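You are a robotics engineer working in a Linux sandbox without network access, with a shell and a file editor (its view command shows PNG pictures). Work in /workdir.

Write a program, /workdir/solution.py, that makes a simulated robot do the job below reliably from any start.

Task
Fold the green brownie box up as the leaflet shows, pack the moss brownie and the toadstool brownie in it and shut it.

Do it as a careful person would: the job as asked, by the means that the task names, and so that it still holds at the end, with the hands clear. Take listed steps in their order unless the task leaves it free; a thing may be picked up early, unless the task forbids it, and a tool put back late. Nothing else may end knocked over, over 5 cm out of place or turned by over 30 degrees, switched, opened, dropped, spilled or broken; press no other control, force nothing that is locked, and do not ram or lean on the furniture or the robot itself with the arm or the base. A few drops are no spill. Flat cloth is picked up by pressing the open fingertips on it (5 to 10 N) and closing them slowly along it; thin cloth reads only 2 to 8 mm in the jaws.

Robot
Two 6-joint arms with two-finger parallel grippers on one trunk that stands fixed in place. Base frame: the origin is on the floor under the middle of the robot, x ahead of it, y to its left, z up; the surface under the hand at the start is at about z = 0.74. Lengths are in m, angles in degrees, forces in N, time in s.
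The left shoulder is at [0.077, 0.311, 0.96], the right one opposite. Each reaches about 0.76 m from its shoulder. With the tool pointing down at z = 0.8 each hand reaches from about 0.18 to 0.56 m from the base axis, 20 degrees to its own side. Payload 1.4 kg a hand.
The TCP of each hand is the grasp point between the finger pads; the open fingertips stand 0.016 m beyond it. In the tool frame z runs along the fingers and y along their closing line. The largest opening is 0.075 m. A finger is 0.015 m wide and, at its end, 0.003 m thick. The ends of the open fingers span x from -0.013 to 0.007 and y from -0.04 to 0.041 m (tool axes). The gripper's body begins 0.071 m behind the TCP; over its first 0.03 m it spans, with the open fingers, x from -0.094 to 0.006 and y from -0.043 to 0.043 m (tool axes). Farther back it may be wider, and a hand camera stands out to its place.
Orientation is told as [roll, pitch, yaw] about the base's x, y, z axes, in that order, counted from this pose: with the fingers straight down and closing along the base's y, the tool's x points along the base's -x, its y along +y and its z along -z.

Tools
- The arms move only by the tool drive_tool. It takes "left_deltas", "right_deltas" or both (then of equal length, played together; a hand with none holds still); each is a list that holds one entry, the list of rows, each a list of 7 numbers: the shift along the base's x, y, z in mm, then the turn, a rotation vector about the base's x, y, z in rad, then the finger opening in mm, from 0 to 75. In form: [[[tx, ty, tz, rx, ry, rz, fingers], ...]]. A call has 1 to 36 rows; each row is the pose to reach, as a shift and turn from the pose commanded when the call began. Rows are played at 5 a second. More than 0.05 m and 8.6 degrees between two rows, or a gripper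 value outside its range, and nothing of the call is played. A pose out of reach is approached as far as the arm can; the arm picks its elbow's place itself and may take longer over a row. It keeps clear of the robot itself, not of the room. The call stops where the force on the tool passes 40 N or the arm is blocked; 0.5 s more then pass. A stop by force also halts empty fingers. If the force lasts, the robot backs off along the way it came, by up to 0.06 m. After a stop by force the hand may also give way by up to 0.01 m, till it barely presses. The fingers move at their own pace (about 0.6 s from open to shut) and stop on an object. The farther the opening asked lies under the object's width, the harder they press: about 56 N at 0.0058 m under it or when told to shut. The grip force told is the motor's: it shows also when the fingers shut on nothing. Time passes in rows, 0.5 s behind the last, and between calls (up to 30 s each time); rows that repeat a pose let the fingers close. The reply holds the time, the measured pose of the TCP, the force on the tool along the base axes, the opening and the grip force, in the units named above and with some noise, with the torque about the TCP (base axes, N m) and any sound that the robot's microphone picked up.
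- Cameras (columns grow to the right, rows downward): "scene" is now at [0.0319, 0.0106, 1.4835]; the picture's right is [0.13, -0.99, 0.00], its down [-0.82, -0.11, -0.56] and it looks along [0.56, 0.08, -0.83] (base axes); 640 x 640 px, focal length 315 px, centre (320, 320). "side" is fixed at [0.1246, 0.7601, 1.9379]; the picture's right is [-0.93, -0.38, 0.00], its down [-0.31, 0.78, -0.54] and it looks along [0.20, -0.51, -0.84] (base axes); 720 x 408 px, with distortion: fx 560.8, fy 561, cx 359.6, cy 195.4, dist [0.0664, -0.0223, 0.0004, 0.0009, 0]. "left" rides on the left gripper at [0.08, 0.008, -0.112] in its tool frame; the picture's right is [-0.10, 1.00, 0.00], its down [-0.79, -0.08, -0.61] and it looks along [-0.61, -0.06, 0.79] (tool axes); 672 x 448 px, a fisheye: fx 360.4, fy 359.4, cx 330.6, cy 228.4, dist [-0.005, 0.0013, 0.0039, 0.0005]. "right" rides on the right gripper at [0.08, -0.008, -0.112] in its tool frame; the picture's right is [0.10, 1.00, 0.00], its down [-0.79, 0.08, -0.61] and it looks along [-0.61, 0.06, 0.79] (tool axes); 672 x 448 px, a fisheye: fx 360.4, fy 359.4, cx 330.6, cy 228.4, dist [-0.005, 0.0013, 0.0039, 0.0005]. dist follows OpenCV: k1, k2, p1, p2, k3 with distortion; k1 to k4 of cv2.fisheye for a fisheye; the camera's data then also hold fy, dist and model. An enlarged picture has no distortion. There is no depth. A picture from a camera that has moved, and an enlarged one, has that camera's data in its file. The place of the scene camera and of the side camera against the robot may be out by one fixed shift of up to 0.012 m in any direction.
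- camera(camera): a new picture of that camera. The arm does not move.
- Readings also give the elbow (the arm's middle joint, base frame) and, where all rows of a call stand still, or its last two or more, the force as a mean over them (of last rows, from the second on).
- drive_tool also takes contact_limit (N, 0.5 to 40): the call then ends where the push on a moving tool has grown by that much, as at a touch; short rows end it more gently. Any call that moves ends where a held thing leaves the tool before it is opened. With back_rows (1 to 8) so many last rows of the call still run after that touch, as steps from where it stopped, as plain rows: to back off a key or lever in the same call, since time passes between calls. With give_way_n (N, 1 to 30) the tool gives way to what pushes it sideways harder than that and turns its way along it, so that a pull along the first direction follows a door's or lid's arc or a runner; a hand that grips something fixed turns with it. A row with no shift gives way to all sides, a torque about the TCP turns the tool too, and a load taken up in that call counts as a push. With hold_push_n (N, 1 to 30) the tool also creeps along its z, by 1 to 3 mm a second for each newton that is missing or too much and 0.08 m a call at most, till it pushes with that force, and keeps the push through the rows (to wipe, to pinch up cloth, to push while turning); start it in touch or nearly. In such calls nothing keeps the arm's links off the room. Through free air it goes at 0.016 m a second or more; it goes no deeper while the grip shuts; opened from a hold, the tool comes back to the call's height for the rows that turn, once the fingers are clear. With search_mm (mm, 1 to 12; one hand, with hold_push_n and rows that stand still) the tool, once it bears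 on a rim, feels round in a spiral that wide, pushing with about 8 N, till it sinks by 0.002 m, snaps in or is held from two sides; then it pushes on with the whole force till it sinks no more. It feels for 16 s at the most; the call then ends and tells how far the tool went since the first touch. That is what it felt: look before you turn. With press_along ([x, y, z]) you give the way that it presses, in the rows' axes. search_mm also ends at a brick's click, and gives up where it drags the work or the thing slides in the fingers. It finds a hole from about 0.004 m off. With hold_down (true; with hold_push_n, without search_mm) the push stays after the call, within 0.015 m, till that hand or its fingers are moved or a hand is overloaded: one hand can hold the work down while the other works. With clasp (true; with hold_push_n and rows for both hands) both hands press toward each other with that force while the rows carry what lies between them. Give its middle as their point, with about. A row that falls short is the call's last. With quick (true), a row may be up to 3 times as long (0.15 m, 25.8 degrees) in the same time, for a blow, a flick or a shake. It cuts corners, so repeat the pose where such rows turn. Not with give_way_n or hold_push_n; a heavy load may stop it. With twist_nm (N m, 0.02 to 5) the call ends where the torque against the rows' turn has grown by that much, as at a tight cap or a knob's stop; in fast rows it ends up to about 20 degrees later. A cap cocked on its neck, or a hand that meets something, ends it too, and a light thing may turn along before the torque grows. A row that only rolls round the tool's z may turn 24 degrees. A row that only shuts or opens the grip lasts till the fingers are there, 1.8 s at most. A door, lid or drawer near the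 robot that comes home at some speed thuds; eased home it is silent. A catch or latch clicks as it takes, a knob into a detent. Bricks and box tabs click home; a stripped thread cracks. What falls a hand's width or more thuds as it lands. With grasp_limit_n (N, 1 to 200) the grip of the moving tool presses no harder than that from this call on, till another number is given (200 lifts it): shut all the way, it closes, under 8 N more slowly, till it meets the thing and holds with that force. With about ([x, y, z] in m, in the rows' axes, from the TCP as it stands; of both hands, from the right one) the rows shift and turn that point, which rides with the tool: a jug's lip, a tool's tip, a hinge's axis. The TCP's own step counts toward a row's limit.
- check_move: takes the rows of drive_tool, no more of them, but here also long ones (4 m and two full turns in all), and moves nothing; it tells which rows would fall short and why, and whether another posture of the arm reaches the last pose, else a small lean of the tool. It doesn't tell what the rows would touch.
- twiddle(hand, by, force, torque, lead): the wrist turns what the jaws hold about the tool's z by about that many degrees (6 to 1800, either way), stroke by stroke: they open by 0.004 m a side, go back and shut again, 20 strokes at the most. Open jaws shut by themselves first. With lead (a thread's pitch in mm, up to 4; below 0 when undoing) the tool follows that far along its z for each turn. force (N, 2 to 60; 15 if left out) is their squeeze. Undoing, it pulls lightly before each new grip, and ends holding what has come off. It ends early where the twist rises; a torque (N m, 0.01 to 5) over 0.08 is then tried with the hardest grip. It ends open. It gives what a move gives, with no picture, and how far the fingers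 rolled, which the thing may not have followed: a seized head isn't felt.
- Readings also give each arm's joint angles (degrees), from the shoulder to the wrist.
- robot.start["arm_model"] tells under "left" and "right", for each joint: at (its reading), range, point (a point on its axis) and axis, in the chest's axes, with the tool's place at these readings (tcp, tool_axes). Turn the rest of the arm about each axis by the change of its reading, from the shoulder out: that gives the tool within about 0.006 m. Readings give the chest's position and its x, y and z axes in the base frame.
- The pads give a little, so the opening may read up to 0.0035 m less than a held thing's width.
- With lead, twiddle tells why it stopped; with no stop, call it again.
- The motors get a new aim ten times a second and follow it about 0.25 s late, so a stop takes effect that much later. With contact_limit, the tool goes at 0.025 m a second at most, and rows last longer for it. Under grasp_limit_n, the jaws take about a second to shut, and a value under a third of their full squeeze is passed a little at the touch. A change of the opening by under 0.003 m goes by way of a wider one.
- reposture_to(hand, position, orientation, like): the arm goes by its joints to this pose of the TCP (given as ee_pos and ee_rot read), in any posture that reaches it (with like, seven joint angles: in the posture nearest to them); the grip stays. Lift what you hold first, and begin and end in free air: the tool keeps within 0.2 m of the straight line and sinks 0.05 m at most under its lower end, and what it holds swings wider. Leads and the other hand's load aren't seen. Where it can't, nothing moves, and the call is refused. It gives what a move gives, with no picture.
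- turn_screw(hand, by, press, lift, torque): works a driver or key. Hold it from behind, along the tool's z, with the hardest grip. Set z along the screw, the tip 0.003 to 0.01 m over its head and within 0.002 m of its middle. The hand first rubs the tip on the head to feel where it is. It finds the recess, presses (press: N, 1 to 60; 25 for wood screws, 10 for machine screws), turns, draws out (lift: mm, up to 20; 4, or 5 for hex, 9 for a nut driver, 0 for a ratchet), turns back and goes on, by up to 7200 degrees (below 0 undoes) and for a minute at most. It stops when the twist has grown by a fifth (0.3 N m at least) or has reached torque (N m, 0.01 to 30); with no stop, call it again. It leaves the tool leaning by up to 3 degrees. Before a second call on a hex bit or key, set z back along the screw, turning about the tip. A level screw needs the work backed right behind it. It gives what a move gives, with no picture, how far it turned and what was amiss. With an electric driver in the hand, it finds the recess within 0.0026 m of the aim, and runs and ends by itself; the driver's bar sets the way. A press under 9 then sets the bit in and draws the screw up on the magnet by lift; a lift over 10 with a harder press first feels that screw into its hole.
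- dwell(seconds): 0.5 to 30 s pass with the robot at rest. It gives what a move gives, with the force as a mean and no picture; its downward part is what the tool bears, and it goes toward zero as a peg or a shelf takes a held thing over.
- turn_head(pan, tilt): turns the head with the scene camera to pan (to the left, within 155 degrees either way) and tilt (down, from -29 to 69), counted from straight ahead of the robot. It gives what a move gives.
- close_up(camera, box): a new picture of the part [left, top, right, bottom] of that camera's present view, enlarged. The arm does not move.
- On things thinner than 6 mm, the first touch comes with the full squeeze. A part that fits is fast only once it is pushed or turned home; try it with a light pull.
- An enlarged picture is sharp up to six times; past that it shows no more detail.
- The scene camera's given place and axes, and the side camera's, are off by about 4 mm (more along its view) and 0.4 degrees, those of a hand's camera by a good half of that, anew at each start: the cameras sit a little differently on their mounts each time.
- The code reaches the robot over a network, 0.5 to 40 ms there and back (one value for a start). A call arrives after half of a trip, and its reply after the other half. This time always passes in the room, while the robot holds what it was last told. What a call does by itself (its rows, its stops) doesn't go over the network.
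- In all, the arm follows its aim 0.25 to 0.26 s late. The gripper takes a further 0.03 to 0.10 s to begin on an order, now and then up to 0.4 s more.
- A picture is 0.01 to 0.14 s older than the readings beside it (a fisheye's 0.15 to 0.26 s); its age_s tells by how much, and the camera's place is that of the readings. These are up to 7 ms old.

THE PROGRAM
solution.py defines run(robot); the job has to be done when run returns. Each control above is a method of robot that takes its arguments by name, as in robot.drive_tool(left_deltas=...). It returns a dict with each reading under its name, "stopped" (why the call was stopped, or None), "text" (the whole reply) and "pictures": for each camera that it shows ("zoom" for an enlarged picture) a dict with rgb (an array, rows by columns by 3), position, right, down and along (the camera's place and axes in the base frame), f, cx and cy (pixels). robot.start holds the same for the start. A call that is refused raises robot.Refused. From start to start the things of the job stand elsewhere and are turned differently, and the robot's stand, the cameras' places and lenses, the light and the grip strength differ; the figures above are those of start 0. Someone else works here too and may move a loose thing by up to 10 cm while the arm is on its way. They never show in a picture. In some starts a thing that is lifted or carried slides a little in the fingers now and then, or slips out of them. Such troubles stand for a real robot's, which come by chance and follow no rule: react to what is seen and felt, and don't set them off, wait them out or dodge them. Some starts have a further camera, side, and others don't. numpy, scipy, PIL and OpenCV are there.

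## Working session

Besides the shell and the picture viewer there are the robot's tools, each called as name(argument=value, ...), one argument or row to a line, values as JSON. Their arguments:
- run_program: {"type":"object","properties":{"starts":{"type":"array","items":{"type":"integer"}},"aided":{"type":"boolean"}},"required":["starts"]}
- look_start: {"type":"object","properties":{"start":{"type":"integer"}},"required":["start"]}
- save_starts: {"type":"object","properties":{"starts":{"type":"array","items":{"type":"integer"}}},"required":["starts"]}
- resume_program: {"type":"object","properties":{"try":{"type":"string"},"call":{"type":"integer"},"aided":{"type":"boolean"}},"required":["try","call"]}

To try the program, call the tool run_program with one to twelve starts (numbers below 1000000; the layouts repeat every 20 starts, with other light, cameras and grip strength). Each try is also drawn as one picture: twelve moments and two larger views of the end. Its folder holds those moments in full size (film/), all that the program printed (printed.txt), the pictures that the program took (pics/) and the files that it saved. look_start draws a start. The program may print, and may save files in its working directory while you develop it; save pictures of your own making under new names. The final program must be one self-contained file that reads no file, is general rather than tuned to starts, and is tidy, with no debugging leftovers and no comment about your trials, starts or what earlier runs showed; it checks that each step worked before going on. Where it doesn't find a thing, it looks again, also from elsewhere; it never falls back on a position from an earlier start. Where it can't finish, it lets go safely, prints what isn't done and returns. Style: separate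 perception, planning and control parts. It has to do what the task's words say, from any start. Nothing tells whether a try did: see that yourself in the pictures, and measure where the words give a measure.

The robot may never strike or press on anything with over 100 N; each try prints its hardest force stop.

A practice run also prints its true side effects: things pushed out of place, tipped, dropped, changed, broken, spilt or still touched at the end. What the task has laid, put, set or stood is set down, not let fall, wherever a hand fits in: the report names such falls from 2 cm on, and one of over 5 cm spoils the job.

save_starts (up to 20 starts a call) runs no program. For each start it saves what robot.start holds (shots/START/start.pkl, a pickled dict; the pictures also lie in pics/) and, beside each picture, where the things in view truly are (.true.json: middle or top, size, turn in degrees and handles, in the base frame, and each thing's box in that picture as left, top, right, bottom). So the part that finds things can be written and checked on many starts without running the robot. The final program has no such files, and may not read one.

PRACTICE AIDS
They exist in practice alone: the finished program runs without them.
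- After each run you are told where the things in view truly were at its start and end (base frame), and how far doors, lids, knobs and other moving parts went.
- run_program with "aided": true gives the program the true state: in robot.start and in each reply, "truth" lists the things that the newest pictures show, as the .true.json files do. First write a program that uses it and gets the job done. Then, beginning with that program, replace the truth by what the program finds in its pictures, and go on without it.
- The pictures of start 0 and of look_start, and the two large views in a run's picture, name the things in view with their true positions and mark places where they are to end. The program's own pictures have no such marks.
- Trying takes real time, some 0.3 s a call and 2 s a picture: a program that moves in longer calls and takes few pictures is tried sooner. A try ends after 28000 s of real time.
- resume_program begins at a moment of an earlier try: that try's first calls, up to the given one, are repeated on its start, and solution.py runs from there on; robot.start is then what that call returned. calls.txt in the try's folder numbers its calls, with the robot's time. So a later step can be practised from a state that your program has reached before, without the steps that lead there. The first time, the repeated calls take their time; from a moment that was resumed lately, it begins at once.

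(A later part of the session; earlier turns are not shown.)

```bash
cd /workdir; cp -r dev/src dev/old/src_054; cat dev/src/c_planning.py
```

```text
# ====================================================== planning ======================================================
# Poses of the tool in the card's frame, unless a base is given.

BLANK_SPOTS = {"near side": on_table(414, -215, -6), "far side": on_table(372, -215, -3)}
TRAY_SPOT, TRAY_YAW, WING_YAW = (400, -110), -3, -35


class Step:
    """A pose to pass, with the jaws' opening and the force that the tool's point `at` is to put on the work."""

    def __init__(self, T, gap=None, push=(0, 0, 0), at=TIP, rows=1):
        self.T, self.gap, self.push, self.at, self.rows = T, gap, np.asarray(push, float), np.asarray(at, float), rows

    def placed(self, base):
        return Step(base @ self.T, self.gap, base[:3, :3] @ self.push, self.at, self.rows)


def at(point, R, local=TIP):
    """The pose with orientation R that has the tool's point `local` at `point`."""
    return pose(R, np.asarray(point, float) - R @ np.asarray(local, float))


def pad_at(point, R, toward, gap):
    """Likewise for the tip of the finger that lies toward the given direction."""
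    return at(point, R, TIP + np.sign(R[:, 1] @ toward) * gap / 2 * Y)


def aimed(azimuth, tilt, spin):
    """Fingers tilted from straight down toward an azimuth, and spun about their own axis."""
    return turn(Z, azimuth) @ turn(Y, -tilt) @ turn(Z, spin) @ TOOL_DOWN


def leaning(about_x, about_y, spin=0):
    return turn(Y, about_y) @ turn(X, about_x) @ turn(Z, spin) @ TOOL_DOWN


def tool_axes(across, along):
    return np.column_stack([across, np.cross(along, across), along])


def lifted(T, height):
    return shift(0, 0, height) @ T


def backed(T, distance):
    return T @ shift(0, 0, -distance)


def between(states, step=6):
    """States filled in between the given ones, without the first."""
    return np.vstack([np.linspace(a, b, int(np.abs(np.subtract(b, a)).max() / step) + 2)[1:]
                      for a, b in zip(states, states[1:])])


def comfortable(hand, T):
    """Whether the arm reaches this pose with room to spare, and gripper and camera clear the robot's platform."""
    return joint_margin(hand, T) > 8 and all(x > 230 or z > 880 for x, _, z in apply(T, [(80, 0, -112), (-14, 0, -70)]))


def parked(hand):
    return at([270, 430 if hand == "left" else -450, 920], TOOL_DOWN)


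def tray_at(yaw, tilt):
    """The tray at its work spot, tipped forward over its front edge."""
    return on_table(*TRAY_SPOT, yaw) @ about([0, HALF + CARD / 2, 0], X, -tilt)


def handiest(hand, options, bases):
    """The first of these poses that the arm reaches best wherever the card lies on its way."""
    return max(options, key=lambda T: sum(comfortable(hand, lifted(B @ T, z)) for B in bases for z in (-20, 40)))


def blank_presser(base, goal, flat):
    """The open fingertips astride a crease near its end, where the table resists a turn least."""
    points = [(-55, -HALF), (55, -HALF), (0, -HALF), (55, -200), (-55, -135)][0 if flat else 3:]
    options = [at([*point, CARD], aimed(0, tilt, 0)) for tilt in (0, 10, 20, -10, 30, -20) for point in points]
    return handiest("right", options, (base, base, goal))


def drag_stages(base, goal, grip):
    """Poses of the dragging hand. Card turns under it only while it slides, and lags; so the hand turns further than
    the card has to, and a short drag goes out and back."""
    start, end = base @ grip, goal @ grip
    swing = bearing((inv(base) @ goal)[:3, 0])
    end = about(apply(end, TIP), Z, 0.4 * swing) @ end
    if abs(swing) < 3 or apart(start, end)[0] > 5 * abs(swing):
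        return [end]
    detour = max((spot[0, 3] - goal[0, 3] for spot in BLANK_SPOTS.values()), key=abs)
    return [shift(detour, 0, 0) @ blend(start, end, 0.5), end]


def side_pinch(name, height):
    """Open jaws astride a flat side, the outer tip on the table; gives the pose and that tip in the tool's frame."""
    outward = PANELS[name][1][0]
    R = turn(Z, 90 - 90 * outward) @ turn(Y, 5) @ turn(Z, 90 * outward) @ TOOL_DOWN
    outer = TIP + np.sign(R[0, 1] * outward) * 37.5 * Y
    return at([outward * (HALF + WALL + 5), -25, height], R, outer), outer


SIDE_PUSHER = {"far side": "right", "near side": "left"}
BASE_HOLD = {"left": at([-25, 25, CARD], aimed(-60, 36, -90)), "right": at([22, -28, CARD], leaning(25, 4, 90))}
WALL_HOLD = at([10, 183, CARD], aimed(-85, 40, 90))


def side_pusher(name, angle, radius=50, force=0, facing=None):
    """One finger's pad behind a side that stands at this angle; it pushes square to the angle `facing`, if given."""
    outward, (c, s) = PANELS[name][1][0], unit(angle)
    if name == "far side":
        R, y = leaning(20, 10, 90), -25
    else:
        R, y = leaning(-35, np.interp(angle, [20, 110], [-12, -30]), -90), 28
    gap = np.interp(angle, [30, 90], [75, 28])
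    T = pad_at([outward * (HALF + radius * c), y, radius * s + 2.5], R, outward * X, gap)
    c, s = unit(facing or angle)
    return Step(T, gap, force * np.array([-outward * s, 0, c]))


def ear_grip(name, side_angle, ear_angle, depth=20, facing=None):
    """Jaws over an ear's upper edge, turned as for the ear's angle `facing` if that is given."""
    side, (_, end) = PANELS[name][:2]
    outward = PANELS[side][1][0]
    flat = at([outward * (132.5 - depth), end * 110, CARD / 2], tool_axes(outward * end * Y, -outward * X))
    T, turned = (panel_poses(np.eye(4), {side: side_angle, name: angle})[name] @ flat
                 for angle in (ear_angle, ear_angle if facing is None else facing))
    return at(apply(T, TIP), turned[:3, :3])


def side_grip(depth):
    """Jaws over the upper edge of the near side, which stands upright."""
    return at([-HALF, -25, WALL + CARD / 2 - depth], leaning(36, 0.4, 90))


def wall_raiser(wall, roll, force=0):
    """Fingertips behind the walls: `wall` is the front wall's angle, `roll` that of the two creases above it."""
    if roll > 35:
        upright = wall_roller(max(roll, 45), 0)
        T = about([0, HALF, CARD / 2], X, wall - 90) @ upright.T
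        too_low = max(0, 20 - bearing(-T[1:3, 2]))
        T = about(apply(T, TIP + upright.gap / 2 * Y), X, too_low) @ T
        return Step(T, upright.gap, [0, *force * unit(wall + 90)])
    roll = max(roll, 0.2 * wall)
    heading = wall + roll
    crease = np.array([HALF, CARD / 2]) + WALL * unit(wall) + 6.6 * unit(wall + roll / 2)
    point = crease + 61 * unit(heading) - 18 * unit(max(heading, 58)) + 4 * unit(heading - 90)
    return Step(at([wall / 3 - 32, *point], leaning(-45, -25)), 0, [0, *force * unit(heading + 90)])


def wall_roller(roll, force):
    """One fingertip on the inner wall; the other comes down behind the front wall and keeps it from falling back."""
    rolls = [45, 62, 78, 92, 120, 150]
    lean, room = np.interp(roll, rolls, [45, 46, 38, 30, 16, 6]), np.interp(roll, rolls, [8, 6, -1, -2, -1, 0])
    crease = np.array([HALF, WALL + CARD / 2]) + 6.6 * unit(90 + min(0.8 * roll, 87))
    point = crease + 38 * unit(90 + roll) + CARD / 2 * unit(roll)
    gap = (HALF + CARD / 2 + room - point[0]) / unit(lean)[0]
    return Step(pad_at([10, *point], leaning(-lean, -25), -Y, gap), gap, [0, -3, -force])


def wall_grip(height, y=68.3, x=-10, tilt=18):
    """Jaws astride the rolled front wall."""
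    return at([x, y, height], leaning(0, -tilt))


def wing_grip(name, angles):
    """Jaws on a wing's free end."""
    outward, (c, s) = PANELS[name][1][0], unit(-3 if name == "far wing" else 8)
    R = tool_axes(-np.array([outward * c, s, 0]), np.array([-outward * s, c, 0]))
    return panel_poses(np.eye(4), angles)[name] @ at([outward * 111, -236, CARD / 2], R)


def flap_grip(angles):
    c, s = unit(20)
    return panel_poses(np.eye(4), angles)["flap"] @ at([0, -294.5, CARD / 2], tool_axes([-c, s, 0], [s, c, 0]))


def brownie_grip(brownie, tilt, roll=0):
    """Jaws on a brownie's long sides, leaning toward its +y end."""
    return brownie @ at([0, -1, 5.5], leaning(-tilt, roll, -90))


BERTHS = {"moss brownie": shift(-28, -7, CARD) @ pose(turn(Y, 3)),
          "toadstool brownie": shift(30, -7, CARD) @ pose(turn(Y, -6))}
BERTH_TILT = 24  # the hand has to lean this much to reach into the tray


def brownie_pick(brownie):
    """The brownie's pose with +y toward the left shoulder, and the tilt and roll with which to take it."""
    if brownie[:3, 1] @ (SHOULDER["left"] - brownie[:3, 3]) < 0:
        brownie = brownie @ pose(turn(Z, 180))
    leans = [(tilt, roll) for tilt in range(-20, 48, 2) for roll in range(-15, 16, 3)]
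    for tilt, roll in sorted(leans, key=lambda lean: abs(lean[0] - BERTH_TILT) + 4 * abs(lean[1])):
        if all(comfortable("left", lifted(brownie_grip(brownie, tilt, roll), z)) for z in (-6, 40)):
            return brownie, tilt, roll
    raise Stumble("the brownie is out of reach")


def upper_tip_at(y, z, slope, way, gap, x, lean=-10):
    """Fingers one above the other, pointing along way * y and down by `slope`."""
    return at([x, y, z], turn(X, way * (90 - slope)) @ turn(Y, lean) @ TOOL_DOWN, TIP + way * gap / 2 * Y)


def lid_pusher(wall, lid, slope, gap, off, force=2):
    """The upper fingertip behind the lid; the lower one ends up behind the back wall."""
    outward = unit(270 - wall - lid)
    point = np.array([-HALF, CARD / 2]) + WALL * unit(180 - wall) + 40 * unit(180 - wall - lid) + off * outward
    return Step(upper_tip_at(*point, slope, 1, gap, 15), gap, [0, *-force * outward], rows=4)


LID_RAISE = [lid_pusher(60, 8, 25, 36, 4.5), lid_pusher(80, 18, 30, 46, 4.5), lid_pusher(90, 30, 33, 52, 4),
             lid_pusher(90, 42, 36, 52, 3), lid_pusher(90, 54, 39, 52, 2)]
LID_DOWN = lid_pusher(90, 79, 52, 52, 2, force=4)


def fence(y):
    """Shut fingers before the front wall."""
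    return upper_tip_at(y, 35, 25, -1, 0, 0)


def flap_pusher(y, z, force=0):
    """Shut fingertips on the flap. They push toward the lid's crease, so that the flap turns rather than the lid."""
    return Step(upper_tip_at(y, z, 30, -1, 0, 0), 0, [0, *-force * unit(21)], rows=2)


def flap_swing(angles):
    """From over the flap round its crease, till it hangs over the inside of the tray."""
    hinge = apply(panel_poses(np.eye(4), angles)["flap"], [0, -PANELS["flap"][2], CARD / 2])[1:]
    lid = 180 - angles["back wall"] - angles["lid"]
    return [flap_pusher(*hinge + 34 * unit(lid - flap), force)
            for flap, force in zip(np.linspace(angles["flap"] - 27, 105, 6), (0, 0, 1, 2.5, 4, 5.5))]


FLAP_POISED, FLAP_HOME = flap_pusher(50, 93, 6), flap_pusher(57, 73, 6)


def flap_inside(angles):
    """Whether the flap's edge is down behind the front wall."""
    _, y, z = apply(panel_poses(np.eye(4), angles)["flap"], [0, *np.min(PANELS["flap"][3], axis=0)[1:], CARD / 2])
    return 30 < y < HALF - 2 and z < WALL - 2


def lid_presser(z):
    return upper_tip_at(34, z, 60, -1, 0, 0, -15)


def joint_path(hand, poses):
    """Poses that lead from each of the given ones to the next by the joints."""
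    path = []
    for A, B in zip(poses, poses[1:]):
        first, last = inverse_kinematics(hand, A), inverse_kinematics(hand, B)
        count = int(max(*np.divide(apart(A, B), [35, 7]), np.abs(last - first).max() / 8)) + 1
        path += [tool_pose(hand, q) for q in np.linspace(first, last, count + 1)[1:]]
    return path


def route(hand, start, goal, height, gap):
    """Steps that rise to the height over the table, cross by the joints and come down to the goal."""
    def raised(T, level):
        return leaned_within_reach(hand, lifted(T, max(0, level - apply(T, TIP)[2])))

    def column(T):
        return [raised(T, z) for z in np.arange(TABLE + height, apply(T, TIP)[2] + 5, -30)[::-1]]

    up, down = column(start), column(goal)[::-1] + [goal]
    across = [raised(T, TABLE + height) for T in joint_path(hand, [(up or [start])[-1], down[0]])[:-1]]
    return [Step(T) for T in up] + [Step(T, gap) for T in across + down]
```

```bash
cd /workdir; cat dev/src/d_control.py
```

```text
# ====================================================== control =======================================================

class Arms:
    """Drives the soft arms to true poses: makes up for their errors, their friction and their give under load."""
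    STIFFNESS = np.radians([70.0, 70.0, 70.0, 25.0, 10.0, 10.0])  # N m for a degree of lag
    DEAD_BAND = np.array([0.35, 1.2, 1.0, 0.9, 0.8, 0.7])         # lag with which a joint comes to rest
    MOST_LAG, MOST_OFFSET = 9.0, 105.0                            # beyond these the robot takes the arm for blocked
    FLEX = 7.0                                                    # by which dragging fingertips trail their reading

    def __init__(self, robot, belief):
        self.robot, self.belief, self.reading = robot, belief, robot.start
        self.aim = {h: self.read(h) for h in HANDS}
        self.opening = {h: self.gap(h) for h in HANDS}
        self.push = {h: np.zeros(3) for h in HANDS}
        self.band = {h: {1: self.DEAD_BAND.copy(), -1: -self.DEAD_BAND} for h in HANDS}
        self.heard, self.carrying = "", False

    def call(self, name, **arguments):
        try:
            reply = getattr(self.robot, name)(**arguments)
        except self.robot.Refused as refusal:
            raise Stumble(f"{name} was refused: {refusal}") from refusal
        if "left_ee_pos" in reply:
            self.reading = reply
        self.heard += str(reply.get("heard", ""))
        return reply

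    def wait(self, seconds):
        self.call("dwell", seconds=seconds)

    def read(self, hand):
        R = Rotation.from_euler("xyz", self.reading[hand + "_ee_rot"], degrees=True).as_matrix() @ TOOL_DOWN
        return pose(R, 1000 * np.array(self.reading[hand + "_ee_pos"]))

    def joints(self, hand):
        return inverse_kinematics(hand, self.read(hand))

    def pose(self, hand):
        return tool_pose(hand, self.joints(hand) + self.belief.joint_errors(hand))

    def gap(self, hand):
        return 1000 * self.reading[hand + "_finger_gap"]

    def holds(self, hand):
        return self.reading[hand + "_grip_force"] > 2

    def force(self, hand):
        return np.array(self.reading[hand + "_contact_force"])

    def tip_moment(self, hand):
        return np.array(self.reading[hand + "_moment"]) - np.cross(self.read(hand)[:3, :3] @ TIP, self.force(hand)) / 1000

    def loaded(self, hand):
        return np.linalg.norm(self.push[hand]) > 5

    def move(self, pace=30.0, spin=6.0, free=True, **paths):
        """Plays each hand's steps, at most `pace` mm and `spin` degrees a row; `free` says that it touches nothing."""
        planned = {h: self._rows(h, steps, pace, spin) for h, steps in paths.items()}
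        before = {h: self.joints(h) for h in paths}
        self._play({h: rows + rows[-1:] for h, (rows, _) in planned.items()})
        for h, (_, way) in planned.items():
            if free and not self.push[h].any():
                self._learn_friction(h, way, before[h])
                if apart(self.aim[h], self.read(h))[0] > 40 and np.linalg.norm(self.force(h)) < 10:
                    self.aim[h] = self.read(h)  # the robot must have dropped its aim

    def reach(self, hand, T, gap=None, tolerance=2.0):
        """Moves through free air, and again while the fingertips are off by more than the tolerance."""
        for _ in range(3):
            self.move(**{hand: [Step(T, gap)]})
            if np.linalg.norm(apply(self.pose(hand), TIP) - apply(T, TIP)) < tolerance:
                return

    def travel(self, height, **goals):
        """goals: hand -> (pose, opening)."""
        self.move(46, 8.2, **{h: route(h, self.pose(h), T, height, gap) for h, (T, gap) in goals.items()})

    def swing(self, hand, poses, gap=None):
        self.move(46, 8.2, **{hand: [Step(T, gap) for T in joint_path(hand, [self.pose(hand), *poses])]})

    def press(self, hand, force, rows=4):
        """Presses straight down from where the hand is; with no force it takes the load off."""
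        self.move(free=False, **{hand: [Step(self.pose(hand), push=-force * Z, rows=rows)]})

    def slide(self, hand, goal, force):
        """Slides to the goal while it presses down; leads the aim on till the friction gives."""
        way = (goal - self.pose(hand))[:3, 3] * [1, 1, 0]
        way /= np.linalg.norm(way)
        push, goal = force * (0.45 * way - Z), shift(*self.FLEX * way) @ goal
        aim = goal
        self.move(15, **{hand: [Step(self.pose(hand), push=push), Step(aim, push=push)]})
        for _ in range(4):
            short = (apply(goal, TIP) - apply(self.pose(hand), TIP)) * [1, 1, 0]
            if short @ way < 5:
                break
            aim = shift(*short) @ aim
            self.move(15, **{hand: [Step(aim, push=push, rows=2)]})

    def nudge(self, hand, axis, degrees):
        """Turns the aim about the fingertips, whatever the load."""
        self._play({hand: [(about(apply(self.aim[hand], TIP), axis, degrees) @ self.aim[hand], self.opening[hand])]})

    def jaws(self, hand, gap, limit=None, rows=3):
        self._play({hand: [(self.aim[hand], gap)] * rows}, **({"grasp_limit_n": limit} if limit else {}))
        return self.gap(hand)

    def _rows(self, hand, steps, pace, spin):
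        """The aims for the steps, and the way that each joint goes last."""
        T, gap, push, rest = self.pose(hand), self.opening[hand], self.push[hand], self.joints(hand)
        low, high = self.band[hand][-1], self.band[hand][1]
        lead = np.clip(inverse_kinematics(hand, self.aim[hand]) - rest, low, high) * (not push.any())
        rows, way = [], np.zeros(6)
        for step in steps:
            count = int(np.ceil(max(step.rows, *np.divide(apart(T, step.T), [pace, spin]))))
            end_gap = gap if step.gap is None else step.gap
            for s in np.arange(1, count + 1) / count:
                here = blend(T, step.T, s)
                q = inverse_kinematics(hand, here) - self.belief.joint_errors(hand)
                moves = np.abs(q - rest) > 0.12
                way = np.where(moves, np.sign(q - rest), way)
                lead = np.where(moves, np.where(q > rest, high, low), lead)
                rest = np.where(moves, q, rest)
                lag = joint_torques(hand, q, push + (step.push - push) * s, apply(here, step.at)) / self.STIFFNESS
                offset = apart(here, tool_pose(hand, q + lag))[0]
                lag /= max(1.0, abs(lag[1]) / self.MOST_LAG, offset / self.MOST_OFFSET)
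                rows.append((tool_pose(hand, q + lead + lag), gap + (end_gap - gap) * s))
            T, gap, push = step.T, end_gap, step.push
        self.push[hand] = push
        return rows, way

    def _learn_friction(self, hand, way, before):
        q = self.joints(hand)
        lag = inverse_kinematics(hand, self.aim[hand]) - q
        for j in np.flatnonzero(way):
            side = int(way[j])
            band = self.band[hand][side]
            if abs(q[j] - before[j]) > 0.12 or side * lag[j] > side * band[j]:
                band[j] += 0.6 * (side * np.clip(side * lag[j], 0, 2.2 * self.DEAD_BAND[j]) - band[j])

    def _play(self, rows, **options):
        timeline = []
        for k in range(max(map(len, rows.values()))):
            timeline += self._bridged({h: r[min(k, len(r) - 1)] for h, r in rows.items()}, timeline and timeline[-1])
        while timeline:
            chunk, timeline = timeline[:36], timeline[36:]
            wanted = {h: (self.aim[h], self.opening[h]) for h in HANDS}
            deltas = {h + "_deltas": [[self._delta(h, *row[h]) for row in chunk]] for h in chunk[0]}
            reply = self.call("drive_tool", **deltas, **options)
            cut = reply["stopped"] or next((reply[key] for key in reply if "out of reach" in key), None)
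            for h in chunk[0]:
                self.aim[h], self.opening[h] = chunk[-1][h]
            if not cut:
                continue
            halted = HANDS if reply["stopped"] else tuple(chunk[0])  # their aims are now where they stand
            self.aim.update({h: self.read(h) for h in halted})
            row = self._row_to_resume(cut)
            if row is None:
                self.push.update({h: np.zeros(3) for h in halted})
                self.opening.update({h: self.gap(h) for h in chunk[0] if self.opening[h] > self.gap(h)})
                raise Stumble(cut)
            rest = [{**{h: wanted[h] for h in halted}, **later} for later in chunk[row:] + timeline]
            timeline = rest and self._bridged(rest[0]) + rest[1:]

    def _row_to_resume(self, cut):
        """Where to go on after a call was cut short for this reason; None if that would be wrong."""
        row, short = re.search(r"row (\d+)", cut), re.search(r"short by ([\d.]+) m and ([\d.]+) degrees", cut)
        if row and "held thing left" in cut and not self.carrying:
            return int(row[1]) - 1
        if row and short and float(short[1]) < 0.007 and float(short[2]) < 4.5:
            return int(row[1])
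        return None

    def _bridged(self, row, start=None):
        """The row, cut up into as many as the robot takes."""
        start = start or {h: (self.aim[h], self.opening[h]) for h in row}
        spans = np.array([apart(start[h][0], row[h][0]) for h in row])
        parts = int(np.ceil(max(1, (spans / [48.0, 8.3]).max())))
        return [{h: (blend(start[h][0], row[h][0], i / parts), row[h][1]) for h in row} for i in range(1, parts + 1)]

    def _delta(self, hand, T, gap):
        A = self.aim[hand]
        return [float(n) for n in (*T[:3, 3] - A[:3, 3], *rotvec(T[:3, :3] @ A[:3, :3].T), np.clip(gap, 0, 75))]
```

```bash
cd /workdir; cat dev/src/e_job.py
```

```text
# ====================================================== the job =======================================================

class Job:
    EARS = ("near front ear", "far front ear", "far back ear", "near back ear")
    FRONT = ("front wall", "wall top", "inner wall")
    LID = ("back wall", "lid", "flap", "near wing", "far wing")
    TUCKED, SHUT = {"back wall": 88, "lid": 78, "flap": 95}, {"back wall": 89, "lid": 88, "flap": 91}
    CARRY = 115  # height at which a brownie clears the walls even if it hangs askew

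    def __init__(self, robot):
        self.belief = Belief()
        self.arms = Arms(robot, self.belief)
        self.eyes = Eyes(self.arms, self.belief)
        self.pinning = set()    # hands that press the card onto the table
        self.tray_grip = None   # the left hand's pose in the card's frame while it holds the tray
        self.picked_at = None   # its pose where it took the brownie that it holds
        self.packed = set()
        self.lost, self.shut = True, False

    def stages(self):
        """What is to be done, in order: its name, its test, the step that does it, and the angles that it leaves."""
        def folded(name, least, *later):  # once a later crease is folded there is no going back
            return lambda: self.angle(name) >= least or any(self.angle(crease) > 30 for crease in later)

        sides, ajar = ("near side", "far side"), {"back wall": 42, "lid": 2}
        return [
            ("find the card", lambda: not self.lost, self.survey, {}),
            *[(f"loosen the {n}", folded(n, 6.5), partial(self.loosen_side, n), {n: 8}) for n in sides],
            *[(f"fold the {n} up", folded(n, 88, *ears_of(n)), partial(self.fold_side, n),
               {n: 93, **dict.fromkeys(ears_of(n), -42)}) for n in sides[::-1]],
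            *[(f"fold the {n} in", folded(n, 80, "front wall"), partial(self.fold_ear, n), {n: 88, PANELS[n][0]: 90})
              for n in self.EARS],
            ("roll the front wall over", lambda: self.angle(*self.FRONT) > 225, self.roll_wall,
             dict(zip(self.FRONT, (88, 80, 60)))),
            ("click its tabs home", self.clicked, self.click_wall, dict(zip(self.FRONT, (90, 80, 98)))),
            *[(f"fold the {n} up", partial(self.wing_is_up, n), partial(self.fold_wing, n), {**ajar, n: 93})
              for n in ("far wing", "near wing")],
            ("fold the flap up", folded("flap", 45), self.fold_flap, {**ajar, "flap": 56}),
            *[(f"pack the {n}", partial(self.packed.__contains__, n), partial(self.pack, n), {}) for n in BERTHS],
            ("tuck the lid in", lambda: flap_inside(self.belief.angles), self.tuck_lid, self.TUCKED),
            ("press the lid shut", lambda: self.shut, self.press_lid, self.SHUT)]

    def run(self, tries=8):
        stages, tried = self.stages(), Counter()
        while undone := [stage for stage in stages if not stage[1]()]:
            name, _, step, goal = undone[0]
            tried[name] += 1
            if tried[name] > tries:
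                self.clear_off()
                print("Not done: " + "; ".join(stage[0] for stage in undone) + ".")
                return
            self.attempt(name, step, goal)
        print("The box is folded, packed and shut.")

    def attempt(self, name, step, goal):
        before = {crease: self.angle(crease) for crease in goal}
        if not self.lost:
            self.eyes.doubts = [before]
        try:
            step()
        except Stumble as trouble:
            print(f"Trying to {name}: {trouble}")
            self.recover(before, goal)

    # ------------------------------------------------- common moves -------------------------------------------------

    def angle(self, *names):
        return sum(self.belief.angles[name] for name in names)

    def move(self, pace=30.0, spin=6.0, free=True, **paths):
        """As Arms.move, with the steps in the card's frame."""
        self.arms.move(pace, spin, free, **{h: [step.placed(self.belief.base) for step in path]
                                            for h, path in paths.items()})

    def approach(self, hand, T, gap, height=110):
        """Goes to a pose by the card and looks whether the card is still there."""
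        goal = self.belief.base @ T
        self.arms.travel(height, **{hand: (goal, gap)})
        self.eyes.look(hand)
        if apart(goal, self.belief.base @ T)[0] > 22:
            raise Stumble("the card has been moved")

    def lies_at(self, spot, distance=28, angle=8):
        return np.all(np.less(apart(self.belief.base, spot), (distance, angle)))

    def off(self, hand, step):
        """How far the hand has stayed from this step, along the card's axes."""
        return (inv(self.belief.base) @ self.arms.pose(hand) - step.T)[:3, 3]

    def rise(self, hand, height, gap=None):
        T = self.arms.pose(hand)
        self.arms.move(free=False, **{hand: [Step(T, rows=4 if self.arms.loaded(hand) else 1),
                                             Step(leaned_within_reach(hand, lifted(T, height)), gap)]})
        self.pinning.discard(hand)

    def pin(self, hand, T, gap=0, force=18):
        """Presses the card onto the table with the fingertips."""
        self.approach(hand, lifted(T, 25), gap, 130)
        self.arms.reach(hand, self.belief.base @ lifted(T, 8), tolerance=3)
        self.move(free=False, **{hand: [Step(lifted(T, -4), rows=3)]})
        self.arms.press(hand, force, 8)
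        self.pinning.add(hand)
        self.belief.stir(3, 1)

    def grasp(self, hand, limit, widths=(0.8, 6)):
        if not widths[0] < self.arms.jaws(hand, 0, limit) < widths[1]:
            raise Stumble(f"the {hand} jaws closed to {self.arms.gap(hand):.1f} mm")

    def park(self, *hands):
        self.arms.travel(170, **{h: (parked(h), 75) for h in hands})

    def clear_off(self):
        """Sets down and lets go of whatever is held and takes both hands away."""
        def let_go(hand):
            self.arms.press(hand, 0)
            self.arms.jaws(hand, max(self.arms.gap(hand) + 15, 25))
            self.arms.move(free=False, **{hand: [Step(leaned_within_reach(hand, backed(self.arms.pose(hand), 55)))]})

        def put_back():
            self.arms.travel(self.CARRY, left=(lifted(self.picked_at, 20), None))
            self.arms.move(free=False, left=[Step(self.picked_at, rows=4)])

        moves = [partial(let_go, "right"), partial(let_go, "left"), partial(self.park, "right"),
                 partial(self.park, "left")]
        if self.picked_at is not None and self.arms.holds("left"):
            moves.insert(1, put_back)
        if self.tray_grip is not None:
            moves.insert(1, partial(self.move_tray, (bearing(self.belief.base[:3, 0]), 0)))
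        for move in moves:
            with suppress(Stumble):
                move()
        self.tray_grip, self.picked_at, self.arms.carrying, self.pinning = None, None, False, set()

    def recover(self, before, goal):
        """Lets go and finds out afresh how the card lies, given the angles before a step and those it was to leave."""
        self.clear_off()
        if self.lost:
            return
        sprung = {name: lasting_fold(self.angle(name)) for name in before}
        self.eyes.doubts = [before, goal, sprung, {name: (before[name] + goal[name]) / 2 for name in before}]
        self.belief.stir(15, 6)
        self.belief.loosen(before, 10)
        for cameras in (("scene", *HANDS), ("scene",)):
            with suppress(Stumble):
                return self.eyes.look(*cameras)
        self.lost = True

    def survey(self):
        self.park(*HANDS)
        self.arms.wait(0.5)
        for hand in HANDS:
            self.eyes.view(hand)
        self.eyes.find_card()
        self.lost = False

    # --------------------------------------------------- the tray ---------------------------------------------------

    def drag_blank(self, spot, *tolerances):
        """Drags the blank under two fingertips to where the hands can work on it, unless it lies there."""
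        for _ in range(5):
            if self.lies_at(spot, *tolerances):
                return
            if "left" in self.pinning:
                self.rise("left", 100)
            self.pin("right", blank_presser(self.belief.base, spot, self.angle(*SIDE_PUSHER) < 45), 75, 14)
            grip = inv(self.belief.base) @ self.arms.pose("right")
            for stage in drag_stages(self.belief.base, spot, grip):
                self.arms.slide("right", stage, 14)
            lag = apply(self.arms.pose("right"), TIP) - apply(spot @ grip, TIP)
            self.belief.put(flattened(shift(*lag) @ spot), 12, 5)
            self.rise("right", 50)
            self.eyes.look("scene", "right")
        raise Stumble("the blank doesn't follow")

    def loosen_side(self, name):
        """Pinches a flat side between its rim and the base and rolls it, so that it stays a little off the table."""
        self.drag_blank(BLANK_SPOTS[name], 15, 5)
        self.approach("right", side_pinch(name, 25)[0], 75, 100)
        base, (down, outer) = self.belief.base, side_pinch(name, 1)
        axis = -PANELS[name][1][0] * base[:3, 1]
        self.arms.reach("right", base @ lifted(down, 8))
        self.move(right=[Step(down, rows=3), Step(lifted(down, -4), push=-18 * Z, at=outer, rows=7)])
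        moments = []
        for _ in range(16):  # roll on the outer tip till the inner one bears as well
            moments.append(self.arms.tip_moment("right") @ axis)
            if moments[-1] < max(moments) - 0.6:
                break
            self.arms.nudge("right", axis, 0.6)
        gap = self.arms.jaws("right", WALL - 12, 20, rows=1)
        T, inner = self.arms.pose("right"), outer * [1, -gap / 75, 1]
        self.arms.move(spin=8, right=[Step(about(apply(T, inner), axis, roll) @ T, push=-17 * Z, at=inner)
                                      for roll in (7, 14, 21, 28, 34)])
        self.arms.jaws("right", 75)
        self.rise("right", 60)
        self.belief.stir(7, 2)
        self.belief.expect({name: 8}, 5)
        self.eyes.look("scene", "right")

    def fold_side(self, name):
        """One hand holds the base down; a finger of the other bends the side over till it will stay upright."""
        hand, ears, first = SIDE_PUSHER[name], ears_of(name), self.angle(name) - 25 if self.angle(name) > 55 else 0
        self.drag_blank(BLANK_SPOTS["far side"], 20, 7)
        self.approach(hand, lifted(side_pusher(name, first, 50 if first else 76).T, 25), 75, 130)
        self.pin(OTHER[hand], BASE_HOLD[OTHER[hand]])
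        self.eyes.look(hand)
        if first:
            entry = [side_pusher(name, first)]
        else:
            self.arms.reach(hand, self.belief.base @ lifted(side_pusher(name, 0, 74).T, 6))
            self.arms.reach(hand, self.belief.base @ side_pusher(name, 1, 73).T)
            entry = [side_pusher(name, 2, 48, 3, 90)] * 4  # the rim has to bear on the finger to be taken along
        stroke = [side_pusher(name, angle, 50, 4, max(angle, 70)) for angle in np.linspace(first + 10, 140, 14)]
        self.move(8, free=False, **{hand: entry + stroke})
        for force in (10, 15):
            self.move(free=False, **{hand: [side_pusher(name, angle, 52, force * share, facing) for angle, share, facing
                                            in np.linspace((145, 0.6, 132), (165, 1, 147), 6)]})
            self.arms.wait(9)
            self.belief.stir(3, 1, 0.6)
            self.belief.expect({name: 152}, 10)
            self.belief.expect(dict.fromkeys(ears, -45), 30)
            self.eyes.look(hand, "scene", guesses=[{name: 160, **dict.fromkeys(ears, -74)},
                                                   {name: 140, **dict.fromkeys(ears, -10)}])
            if self.angle(name) < 100:
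                raise Stumble("the finger missed the side")
            if self.angle(name) > 151:
                break
        way_back = [side_pusher(name, angle, 54) for angle in np.linspace(155, 82, 6)]
        self.move(15, free=False, **{hand: way_back + [Step(lifted(way_back[-1].T, 50), 50)]})
        self.belief.expect({name: lasting_fold(self.angle(name))}, 4)
        self.belief.expect({ear: -lasting_fold(-self.angle(ear)) for ear in ears}, 12)
        self.rise(OTHER[hand], 110)
        self.belief.stir(4, 1.5)
        self.eyes.look(hand, "scene")

    def fold_ear(self, name, bend=152):
        """The left hand holds the blank down; the right takes the ear from above and turns it on its crease."""
        side = PANELS[name][0]
        self.drag_blank(BLANK_SPOTS["far side"])
        if "left" not in self.pinning:
            self.approach("right", at([0, -60, 130], leaning(0, -10)), 44, 130)
            self.pin("left", WALL_HOLD)

        def facing():  # the wrist may not turn as far back as the ear lies
            angles = max(self.angle(name), -12) + np.arange(0, 40, 2)
            margins = [joint_margin("right", self.belief.base @ ear_grip(name, 90, angle)) for angle in angles]
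            return angles[np.argmax(np.minimum(margins, 7))]

        def grip(depth):
            return ear_grip(name, self.angle(side), self.angle(name), depth, facing())

        self.approach("right", grip(-15), 44)
        self.move(right=[Step(grip(20))])
        self.grasp("right", 30)
        first, lean = facing(), self.angle(side)
        self.move(spin=8, free=False, right=[Step(ear_grip(name, np.interp(a, [first, first + 30], [lean, 87]), a))
                                             for a in np.linspace(first, bend, 22)])
        self.arms.wait(8)
        self.move(spin=8, free=False, right=[Step(ear_grip(name, np.interp(a, [90, 120], [89, 87]), a))
                                             for a in np.linspace(bend, 90, 9)[1:]])
        self.arms.jaws("right", 24, rows=2)
        self.move(right=[Step(ear_grip(name, 89, 90, -30))])
        self.belief.stir(2.5, 1, 0.5)
        self.belief.expect({name: 88}, 6)
        self.belief.expect({side: 88}, 3)
        self.eyes.look("right")

    def roll_wall(self):
        """The right hand holds the tray by its near side while the left raises the front wall and rolls it over."""
        self.raise_wall()
        done = min(110, self.angle(*self.FRONT[1:]))
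        self.move(7, 4, False, left=[wall_roller(roll, min(roll / 15, 6)) for roll in (45, 62, 78, 92, 106, 120)
                                     if roll > done])
        for force in (13, 20):  # the sides may lean in a little and have to be wedged apart
            if self.off("left", wall_roller(120, 0))[2] > 9:
                self.move(free=False, left=[wall_roller(120, force)] * 4)
        self.move(7, 4, False, left=[wall_roller(135, 5), wall_roller(150, 4)])
        self.belief.stir(3, 1.5, 0.7)
        self.belief.expect({"front wall": 90, "near side": 90, "far side": 90, **dict.fromkeys(self.EARS[:2], 90)}, 1.5)
        self.belief.expect({"wall top": 85, "inner wall": 65}, 10)
        if self.off("left", wall_roller(150, 0))[2] > 18:
            raise Stumble("the inner wall didn't go over the ears")
< truncated lines 284-309 >
...e(14, free=False, left=stroke)
        stages = [blend(self.belief.base, tray_at(TRAY_YAW, 0), s) for s in np.linspace(0, 1, 12)]
        self.arms.move(free=False, right=[Step(B @ grip, push=-3 * Z) for B in stages],
                       left=[stroke[-1].placed(B) for B in stages])
        self.arms.press("right", 10)
        self.belief.put(flattened(self.arms.pose("right") @ inv(grip)), 5, 2.5, 0.7)
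        self.belief.expect({"front wall": 85, **dict.fromkeys(self.FRONT[1:], max(roll, 12) / 2)}, 7)
        self.belief.loosen(("near side", *self.EARS[:2]), 3)
        self.eyes.look("scene", "left", "right")
        if self.angle("front wall") < 65:
            raise Stumble("the finger missed the wall")

    def clicked(self):
        return "click" in self.arms.heard

    def click_wall(self):
        """Squeezes the rolled wall low down, presses on it and eases the grip, so that the tabs drop into the slots."""
        self.park("right")
        if apart(self.arms.pose("left"), self.belief.base @ wall_grip(30))[0] > 25:
            self.approach("left", wall_grip(80, 62), 56)
        else:
            self.eyes.look("left", "scene")
        self.move(free=False, left=[Step(wall_grip(30, 66), 44, rows=3), Step(wall_grip(10, 66), rows=4)])
        for _ in range(2):
            self.move(free=False, left=[Step(wall_grip(10), 30, rows=3)])
            self.grasp("left", 200, (3, 16))
            self.move(free=False, left=[Step(wall_grip(12), rows=4)])
            self.arms.press("left", 12)
            for limit in (20, 8, 5):
                if not self.clicked():
                    self.arms.jaws("left", 0, limit, rows=4)
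            self.arms.press("left", 0, 3)
            if self.clicked():
                break
        self.belief.stir(5, 2)
        self.belief.expect({"wall top": 80, "inner wall": 98}, 10)
        if not self.clicked():  # the wall springs open, and narrow jaws would lift the tray by it
            self.move(free=False, left=[Step(wall_grip(20, 70), 75, rows=5), Step(wall_grip(78, 76), rows=4)])
            raise Stumble("the tabs didn't click")
        self.arms.move(free=False, left=[Step(self.arms.pose("left"), 30, rows=4)])
        self.move(left=[Step(wall_grip(78), 36)])
        self.eyes.look("left", "scene")

    # ---------------------------------------------------- the lid ---------------------------------------------------

    def take_tray(self, grip=wall_grip(22)):
        if apart(self.arms.pose("left"), lifted(self.belief.base @ grip, 56))[0] > 20:
            self.approach("left", lifted(grip, 56), 36)
        self.move(left=[Step(lifted(grip, 56), 36), Step(grip)])
        self.grasp("left", 25, (5, 14))
        self.belief.stir(3, 1.5)
        self.eyes.look("left")
        self.tray_grip = inv(self.belief.base) @ self.arms.pose("left")

    def release_tray(self):
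        if self.tray_grip is not None:
            self.arms.press("left", 0, 3)
            self.arms.jaws("left", 30, rows=2)
            self.tray_grip = None
            self.rise("left", 62)
            self.belief.stir(4, 2)

    def restore_tray(self):
        """Slides the tray back to its spot if it has been moved."""
        spot = tray_at(TRAY_YAW, 0)
        if not self.lies_at(spot):
            grips = [wall_grip(26, x=x, tilt=tilt) for x, tilt in ((-10, 18), (-30, 30), (-40, 42), (20, 12), (40, 0))]
            self.take_tray(handiest("left", grips, (self.belief.base, self.belief.base, spot)))
            self.move_tray((TRAY_YAW, 0))
            self.release_tray()
            self.eyes.look("left", "scene")

    def hold_tray(self):
        if self.tray_grip is None:
            self.restore_tray()
            self.take_tray()

    def tray_step(self, yaw, tilt):
        return Step(tray_at(yaw, tilt) @ self.tray_grip, push=-4 * Z)

    def move_tray(self, *places):
        """Takes the held tray through these (yaw, tilt)."""
        self.arms.move(spin=5, free=False, left=[self.tray_step(*place) for place in places])
        self.note_tray(places[-1][1])

    def note_tray(self, tilt):
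        if self.arms.gap("left") < 3:
            self.tray_grip = None
            raise Stumble("the tray slipped out of the left hand")
        base = self.arms.pose("left") @ inv(self.tray_grip)
        self.belief.put(base if tilt else flattened(base), 4, 2, 2.5 if tilt else 0.5)

    def take_lid_part(self, grip, gap):
        """Takes a wing or the flap, at the pose grip(), from behind the lid with the right hand."""
        self.eyes.look("scene", "left")
        self.arms.swing("right", [backed(self.belief.base @ grip(), 70)], gap)
        self.eyes.look("right")
        self.arms.reach("right", backed(self.belief.base @ grip(), 35), tolerance=4)
        self.move(15, right=[Step(grip())])
        self.grasp("right", 200)

    def leave_lid_part(self):
        self.arms.jaws("right", 30, rows=2)
        self.arms.move(right=[Step(backed(self.arms.pose("right"), 55))])
        self.eyes.look("scene", "right")
        self.arms.move(right=[Step(backed(self.arms.pose("right"), 30))])

    def wing_is_up(self, name):
        return self.angle(name) >= 88 or flap_inside(self.belief.angles)

    def fold_wing(self, name, bend=159):
        """With the tray tipped forward the lid hangs in the air, and the right hand can take a wing and turn it."""
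        def lead(*states):  # each is the tray's tilt and the angles of back wall, lid and wing
            states = between(states)
            grips = [tray_at(WING_YAW, tilt) @ wing_grip(name, {"back wall": wall, "lid": lid, name: wing})
                     for tilt, wall, lid, wing in states]
            self.arms.move(45, 9, False, left=[self.tray_step(WING_YAW, tilt) for tilt in states[:, 0]],
                           right=[Step(T) for T in grips])

        self.hold_tray()
        flat = self.angle("back wall") < 25
        tilt = 45 if flat else max(0, 60 - self.angle("back wall", "lid"))
        ahead = backed(tray_at(WING_YAW, tilt) @ wing_grip(name, self.belief.angles), 85)
        self.arms.swing("right", [ahead], 50)
        if flat:
            self.move_tray((-5, 0), (-5, 20), (-12, 35), (-25, 45), (WING_YAW, 45))
        else:
            self.move_tray((WING_YAW, tilt))
        self.belief.loosen(("back wall", "lid"), 2)
        self.take_lid_part(lambda: wing_grip(name, self.belief.angles), 50)
        state = (tilt, self.angle("back wall"), self.angle("lid"), self.angle(name))
        if flat:
            lead(state, (0, 60, 4, 10), (0, 101, -11, 10))
            self.arms.wait(6)
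            state = (0, 101, -11, 10)
        if name == "far wing":
            bent, end = (0, 68, 4, bend), (15, 48, 2, 93)
            lead(state, (0, 68, 4, max(80, state[3])), bent)
        else:
            bent, end = (*state[:3], bend), (*state[:3], 93)
            lead(state, bent)
        self.arms.wait(12)
        lead(bent, end)
        self.note_tray(end[0])
        self.belief.expect({name: 93, "back wall": 40 if flat else self.angle("back wall")}, 6)
        self.belief.loosen(("lid", "flap"), 3)
        self.leave_lid_part()

    def fold_flap(self, bend=100):
        """Folds the flap only part of the way: its spring is what will hold the lid shut."""
        def lead(*states):
            self.move(spin=8, free=False, right=[Step(flap_grip(dict(zip(self.LID, s)))) for s in between(states)])

        self.hold_tray()
        self.move_tray((bearing(self.belief.base[:3, 0]), 0), (TRAY_YAW, 0))
        self.belief.loosen(("back wall", "lid"), 2)
        self.take_lid_part(lambda: flap_grip(self.belief.angles), 60)
        wall, lid, flap = (self.angle(name) for name in self.LID[:3])
        lead((wall, lid, flap), (wall + 4, lid - 4, bend))
        self.arms.wait(6)
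        lead((wall + 4, lid - 4, bend), (wall, lid, 56))
        self.note_tray(0)
        self.belief.expect({"flap": 56}, 6)
        self.belief.loosen(("back wall", "lid"), 2)
        self.leave_lid_part()

    # ---------------------------------------------- packing and shutting --------------------------------------------

    def pack(self, name):
        self.release_tray()
        self.restore_tray()
        self.park(*HANDS)
        self.eyes.look("scene")
        brownie = self.eyes.find_brownie(name)
        if not self.lies_well(brownie):
            self.carry(name, brownie)
            self.park("left")
            self.belief.stir(3, 1.5)
            self.eyes.look("scene")
            brownie = self.eyes.find_brownie(name)
        if self.lies_well(brownie):
            self.packed.add(name)

    def lies_well(self, brownie):
        """Whether it lies in the tray and leaves room for the wings and the flap."""
        corners = apply(inv(self.belief.base) @ brownie, block((-0.5, 0.5), (-0.5, 0.5), (0,)) * BROWNIE)
        return np.abs(corners[:, 0]).max() < 63 and -HALF < corners[:, 1].min() and corners[:, 1].max() < 50

    def carry(self, name, brownie):
        opening = 60 if in_tray(self.belief.base, brownie) else 72
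        for _ in range(3):
            brownie, tilt, roll = brownie_pick(brownie)
            self.arms.travel(110, left=(lifted(brownie_grip(brownie, tilt, roll), 40), opening))
            self.arms.wait(0.5)
            expected, brownie = brownie, self.eyes.measure_brownie(self.eyes.view("left"), name, brownie, 110)
            if brownie is None:
                raise Stumble(f"the {name} isn't under the hand")
            distance, angle = apart(expected, brownie)
            if distance < 15 and angle < 10:
                break
        grip = brownie_grip(brownie, tilt, roll)
        self.arms.reach("left", lifted(grip, 20))
        self.arms.move(free=False, left=[Step(grip, rows=3)])
        self.arms.jaws("left", BROWNIE[0] - 9, 8)  # it is soft, and breaks if the jaws creep in further
        if not self.arms.holds("left"):
            raise Stumble(f"the jaws missed the {name}")
        pitch = max(0, BERTH_TILT - tilt)  # it turns level between the pads as it is set down
        berth = brownie_grip(BERTHS[name], tilt + pitch, roll)
        self.picked_at, self.arms.carrying = grip, True
        for _ in range(3):
            over = self.belief.base @ lifted(berth, 90 + 0.6 * pitch)
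            self.arms.travel(self.CARRY, left=(leaned_within_reach("left", over), None))
            self.eyes.look("left")
            if not self.arms.holds("left"):
                raise Stumble(f"the {name} slipped out of the hand")
            if apart(over, self.belief.base @ lifted(berth, 90 + 0.6 * pitch))[0] < 8:
                break
        self.arms.reach("left", self.belief.base @ lifted(berth, 26 + 0.3 * pitch))
        self.move(8, free=False, left=[Step(lifted(berth, 0.5), rows=4)])
        self.picked_at, self.arms.carrying = None, False
        self.arms.jaws("left", 56)
        self.move(15, left=[Step(lifted(berth, 30)), Step(lifted(berth, 80))])

    def lid_angle(self):
        return self.angle("back wall", "lid")

    def tuck_lid(self):
        """The right hand swings the lid forward against the left, which then tucks the flap in."""
        self.release_tray()
        self.restore_tray()
        self.approach("left", fence(92), 0)
        self.move(left=[Step(fence(74.5))])
        behind = lid_pusher(min(50, self.angle("back wall") + self.angle("lid") / 3), 0, 20, 30, 22).T
        way = [upper_tip_at(-260, 220, 70, 1, 30, 15), upper_tip_at(-250, 100, 35, 1, 30, 15), behind]
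        self.arms.swing("right", [self.belief.base @ T for T in way], 30)
        self.move(free=False, right=LID_RAISE)
        lead = self.lower_lid(LID_RAISE[-1], 0)
        self.move(left=[Step(fence(115)), flap_pusher(115, 150)])
        self.belief.stir(5, 3, 0.5)
        self.belief.expect({"back wall": 89}, 3)
        self.belief.expect({"lid": 55}, 8)
        self.eyes.look("scene", "left", "right")
        if self.lid_angle() < 132:
            raise Stumble("the wings didn't go in")
        home = FLAP_HOME.placed(shift(*self.poise_flap()))
        self.move(5, free=False, left=[home], right=[LID_DOWN.placed(shift(0, 0, lead))])
        self.lower_lid(LID_DOWN, lead)
        self.move(free=False, left=[flap_pusher(95, 90)])
        self.belief.stir(4, 2, 0.5)
        self.belief.expect(self.TUCKED, 6)
        self.eyes.look("scene", "left", guesses=[{"lid": 75, "flap": 62}])
        if not flap_inside(self.belief.angles):
            raise Stumble("the flap didn't go in")
        self.move(left=[flap_pusher(95, 150), Step(lid_presser(135))])

    def lower_lid(self, step, lead):
        """Aims the right hand ever lower till it is down at this step; gives the height that it adds to the aim."""
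        for _ in range(4):
            if (above := self.off("right", step)[2]) < 2.5:
                break
            lead -= 0.8 * above
            self.move(free=False, right=[step.placed(shift(0, 0, lead))])
        return lead

    def poise_flap(self):
        """Swings the flap in over the front wall and sees that it is far enough in; gives what it adds to the aim."""
        above, *swing, swung = flap_swing(self.belief.angles)
        self.move(left=[above])
        self.move(12, free=False, left=swing)
        lead = np.zeros(3)  # the arm and the tray both give way
        for step, lid in ((swung, self.angle("lid")), (FLAP_POISED, 63)):
            for _ in range(4):
                self.move(8, free=False, left=[step.placed(shift(*lead))])
                lead -= self.off("left", step) * [0, 0.7, 0.7]
                self.belief.stir(3, 1.5, 0.5)
                self.belief.expect({"back wall": 89}, 2)
                self.belief.expect({"lid": lid, "flap": 106}, 8)
                self.eyes.look("scene", "left", guesses=[{"flap": 58}])
                if self.angle("flap") < 75:
                    raise Stumble("the finger slipped off the flap")
                if self.off("left", step)[1] < 3.5:
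                    break
        return lead

    def press_lid(self):
        """Presses the lid home and holds it till its crease has given."""
        if apart(self.arms.pose("left"), self.belief.base @ lid_presser(135))[0] > 25:
            self.approach("left", lid_presser(135), 0, 170)
        self.move(free=False, left=[Step(lid_presser(66), rows=10), Step(lid_presser(65), push=-8 * Z, rows=5)])
        if self.off("left", Step(lid_presser(65)))[2] > 2:
            self.arms.press("left", 15)
        self.arms.move(free=False, right=[Step(backed(self.arms.pose("right"), 60))])
        self.arms.wait(15)
        self.rise("left", 55)
        self.park(*HANDS)
        self.arms.wait(5)
        self.belief.stir(4, 2)
        self.belief.expect(self.SHUT, 5)
        self.eyes.look("scene", guesses=[{"lid": 72, "flap": 99}, {"back wall": 52, "lid": 48, "flap": 60}])
        self.shut = self.lid_angle() > 174 and flap_inside(self.belief.angles)


def run(robot):
    Job(robot).run()
```

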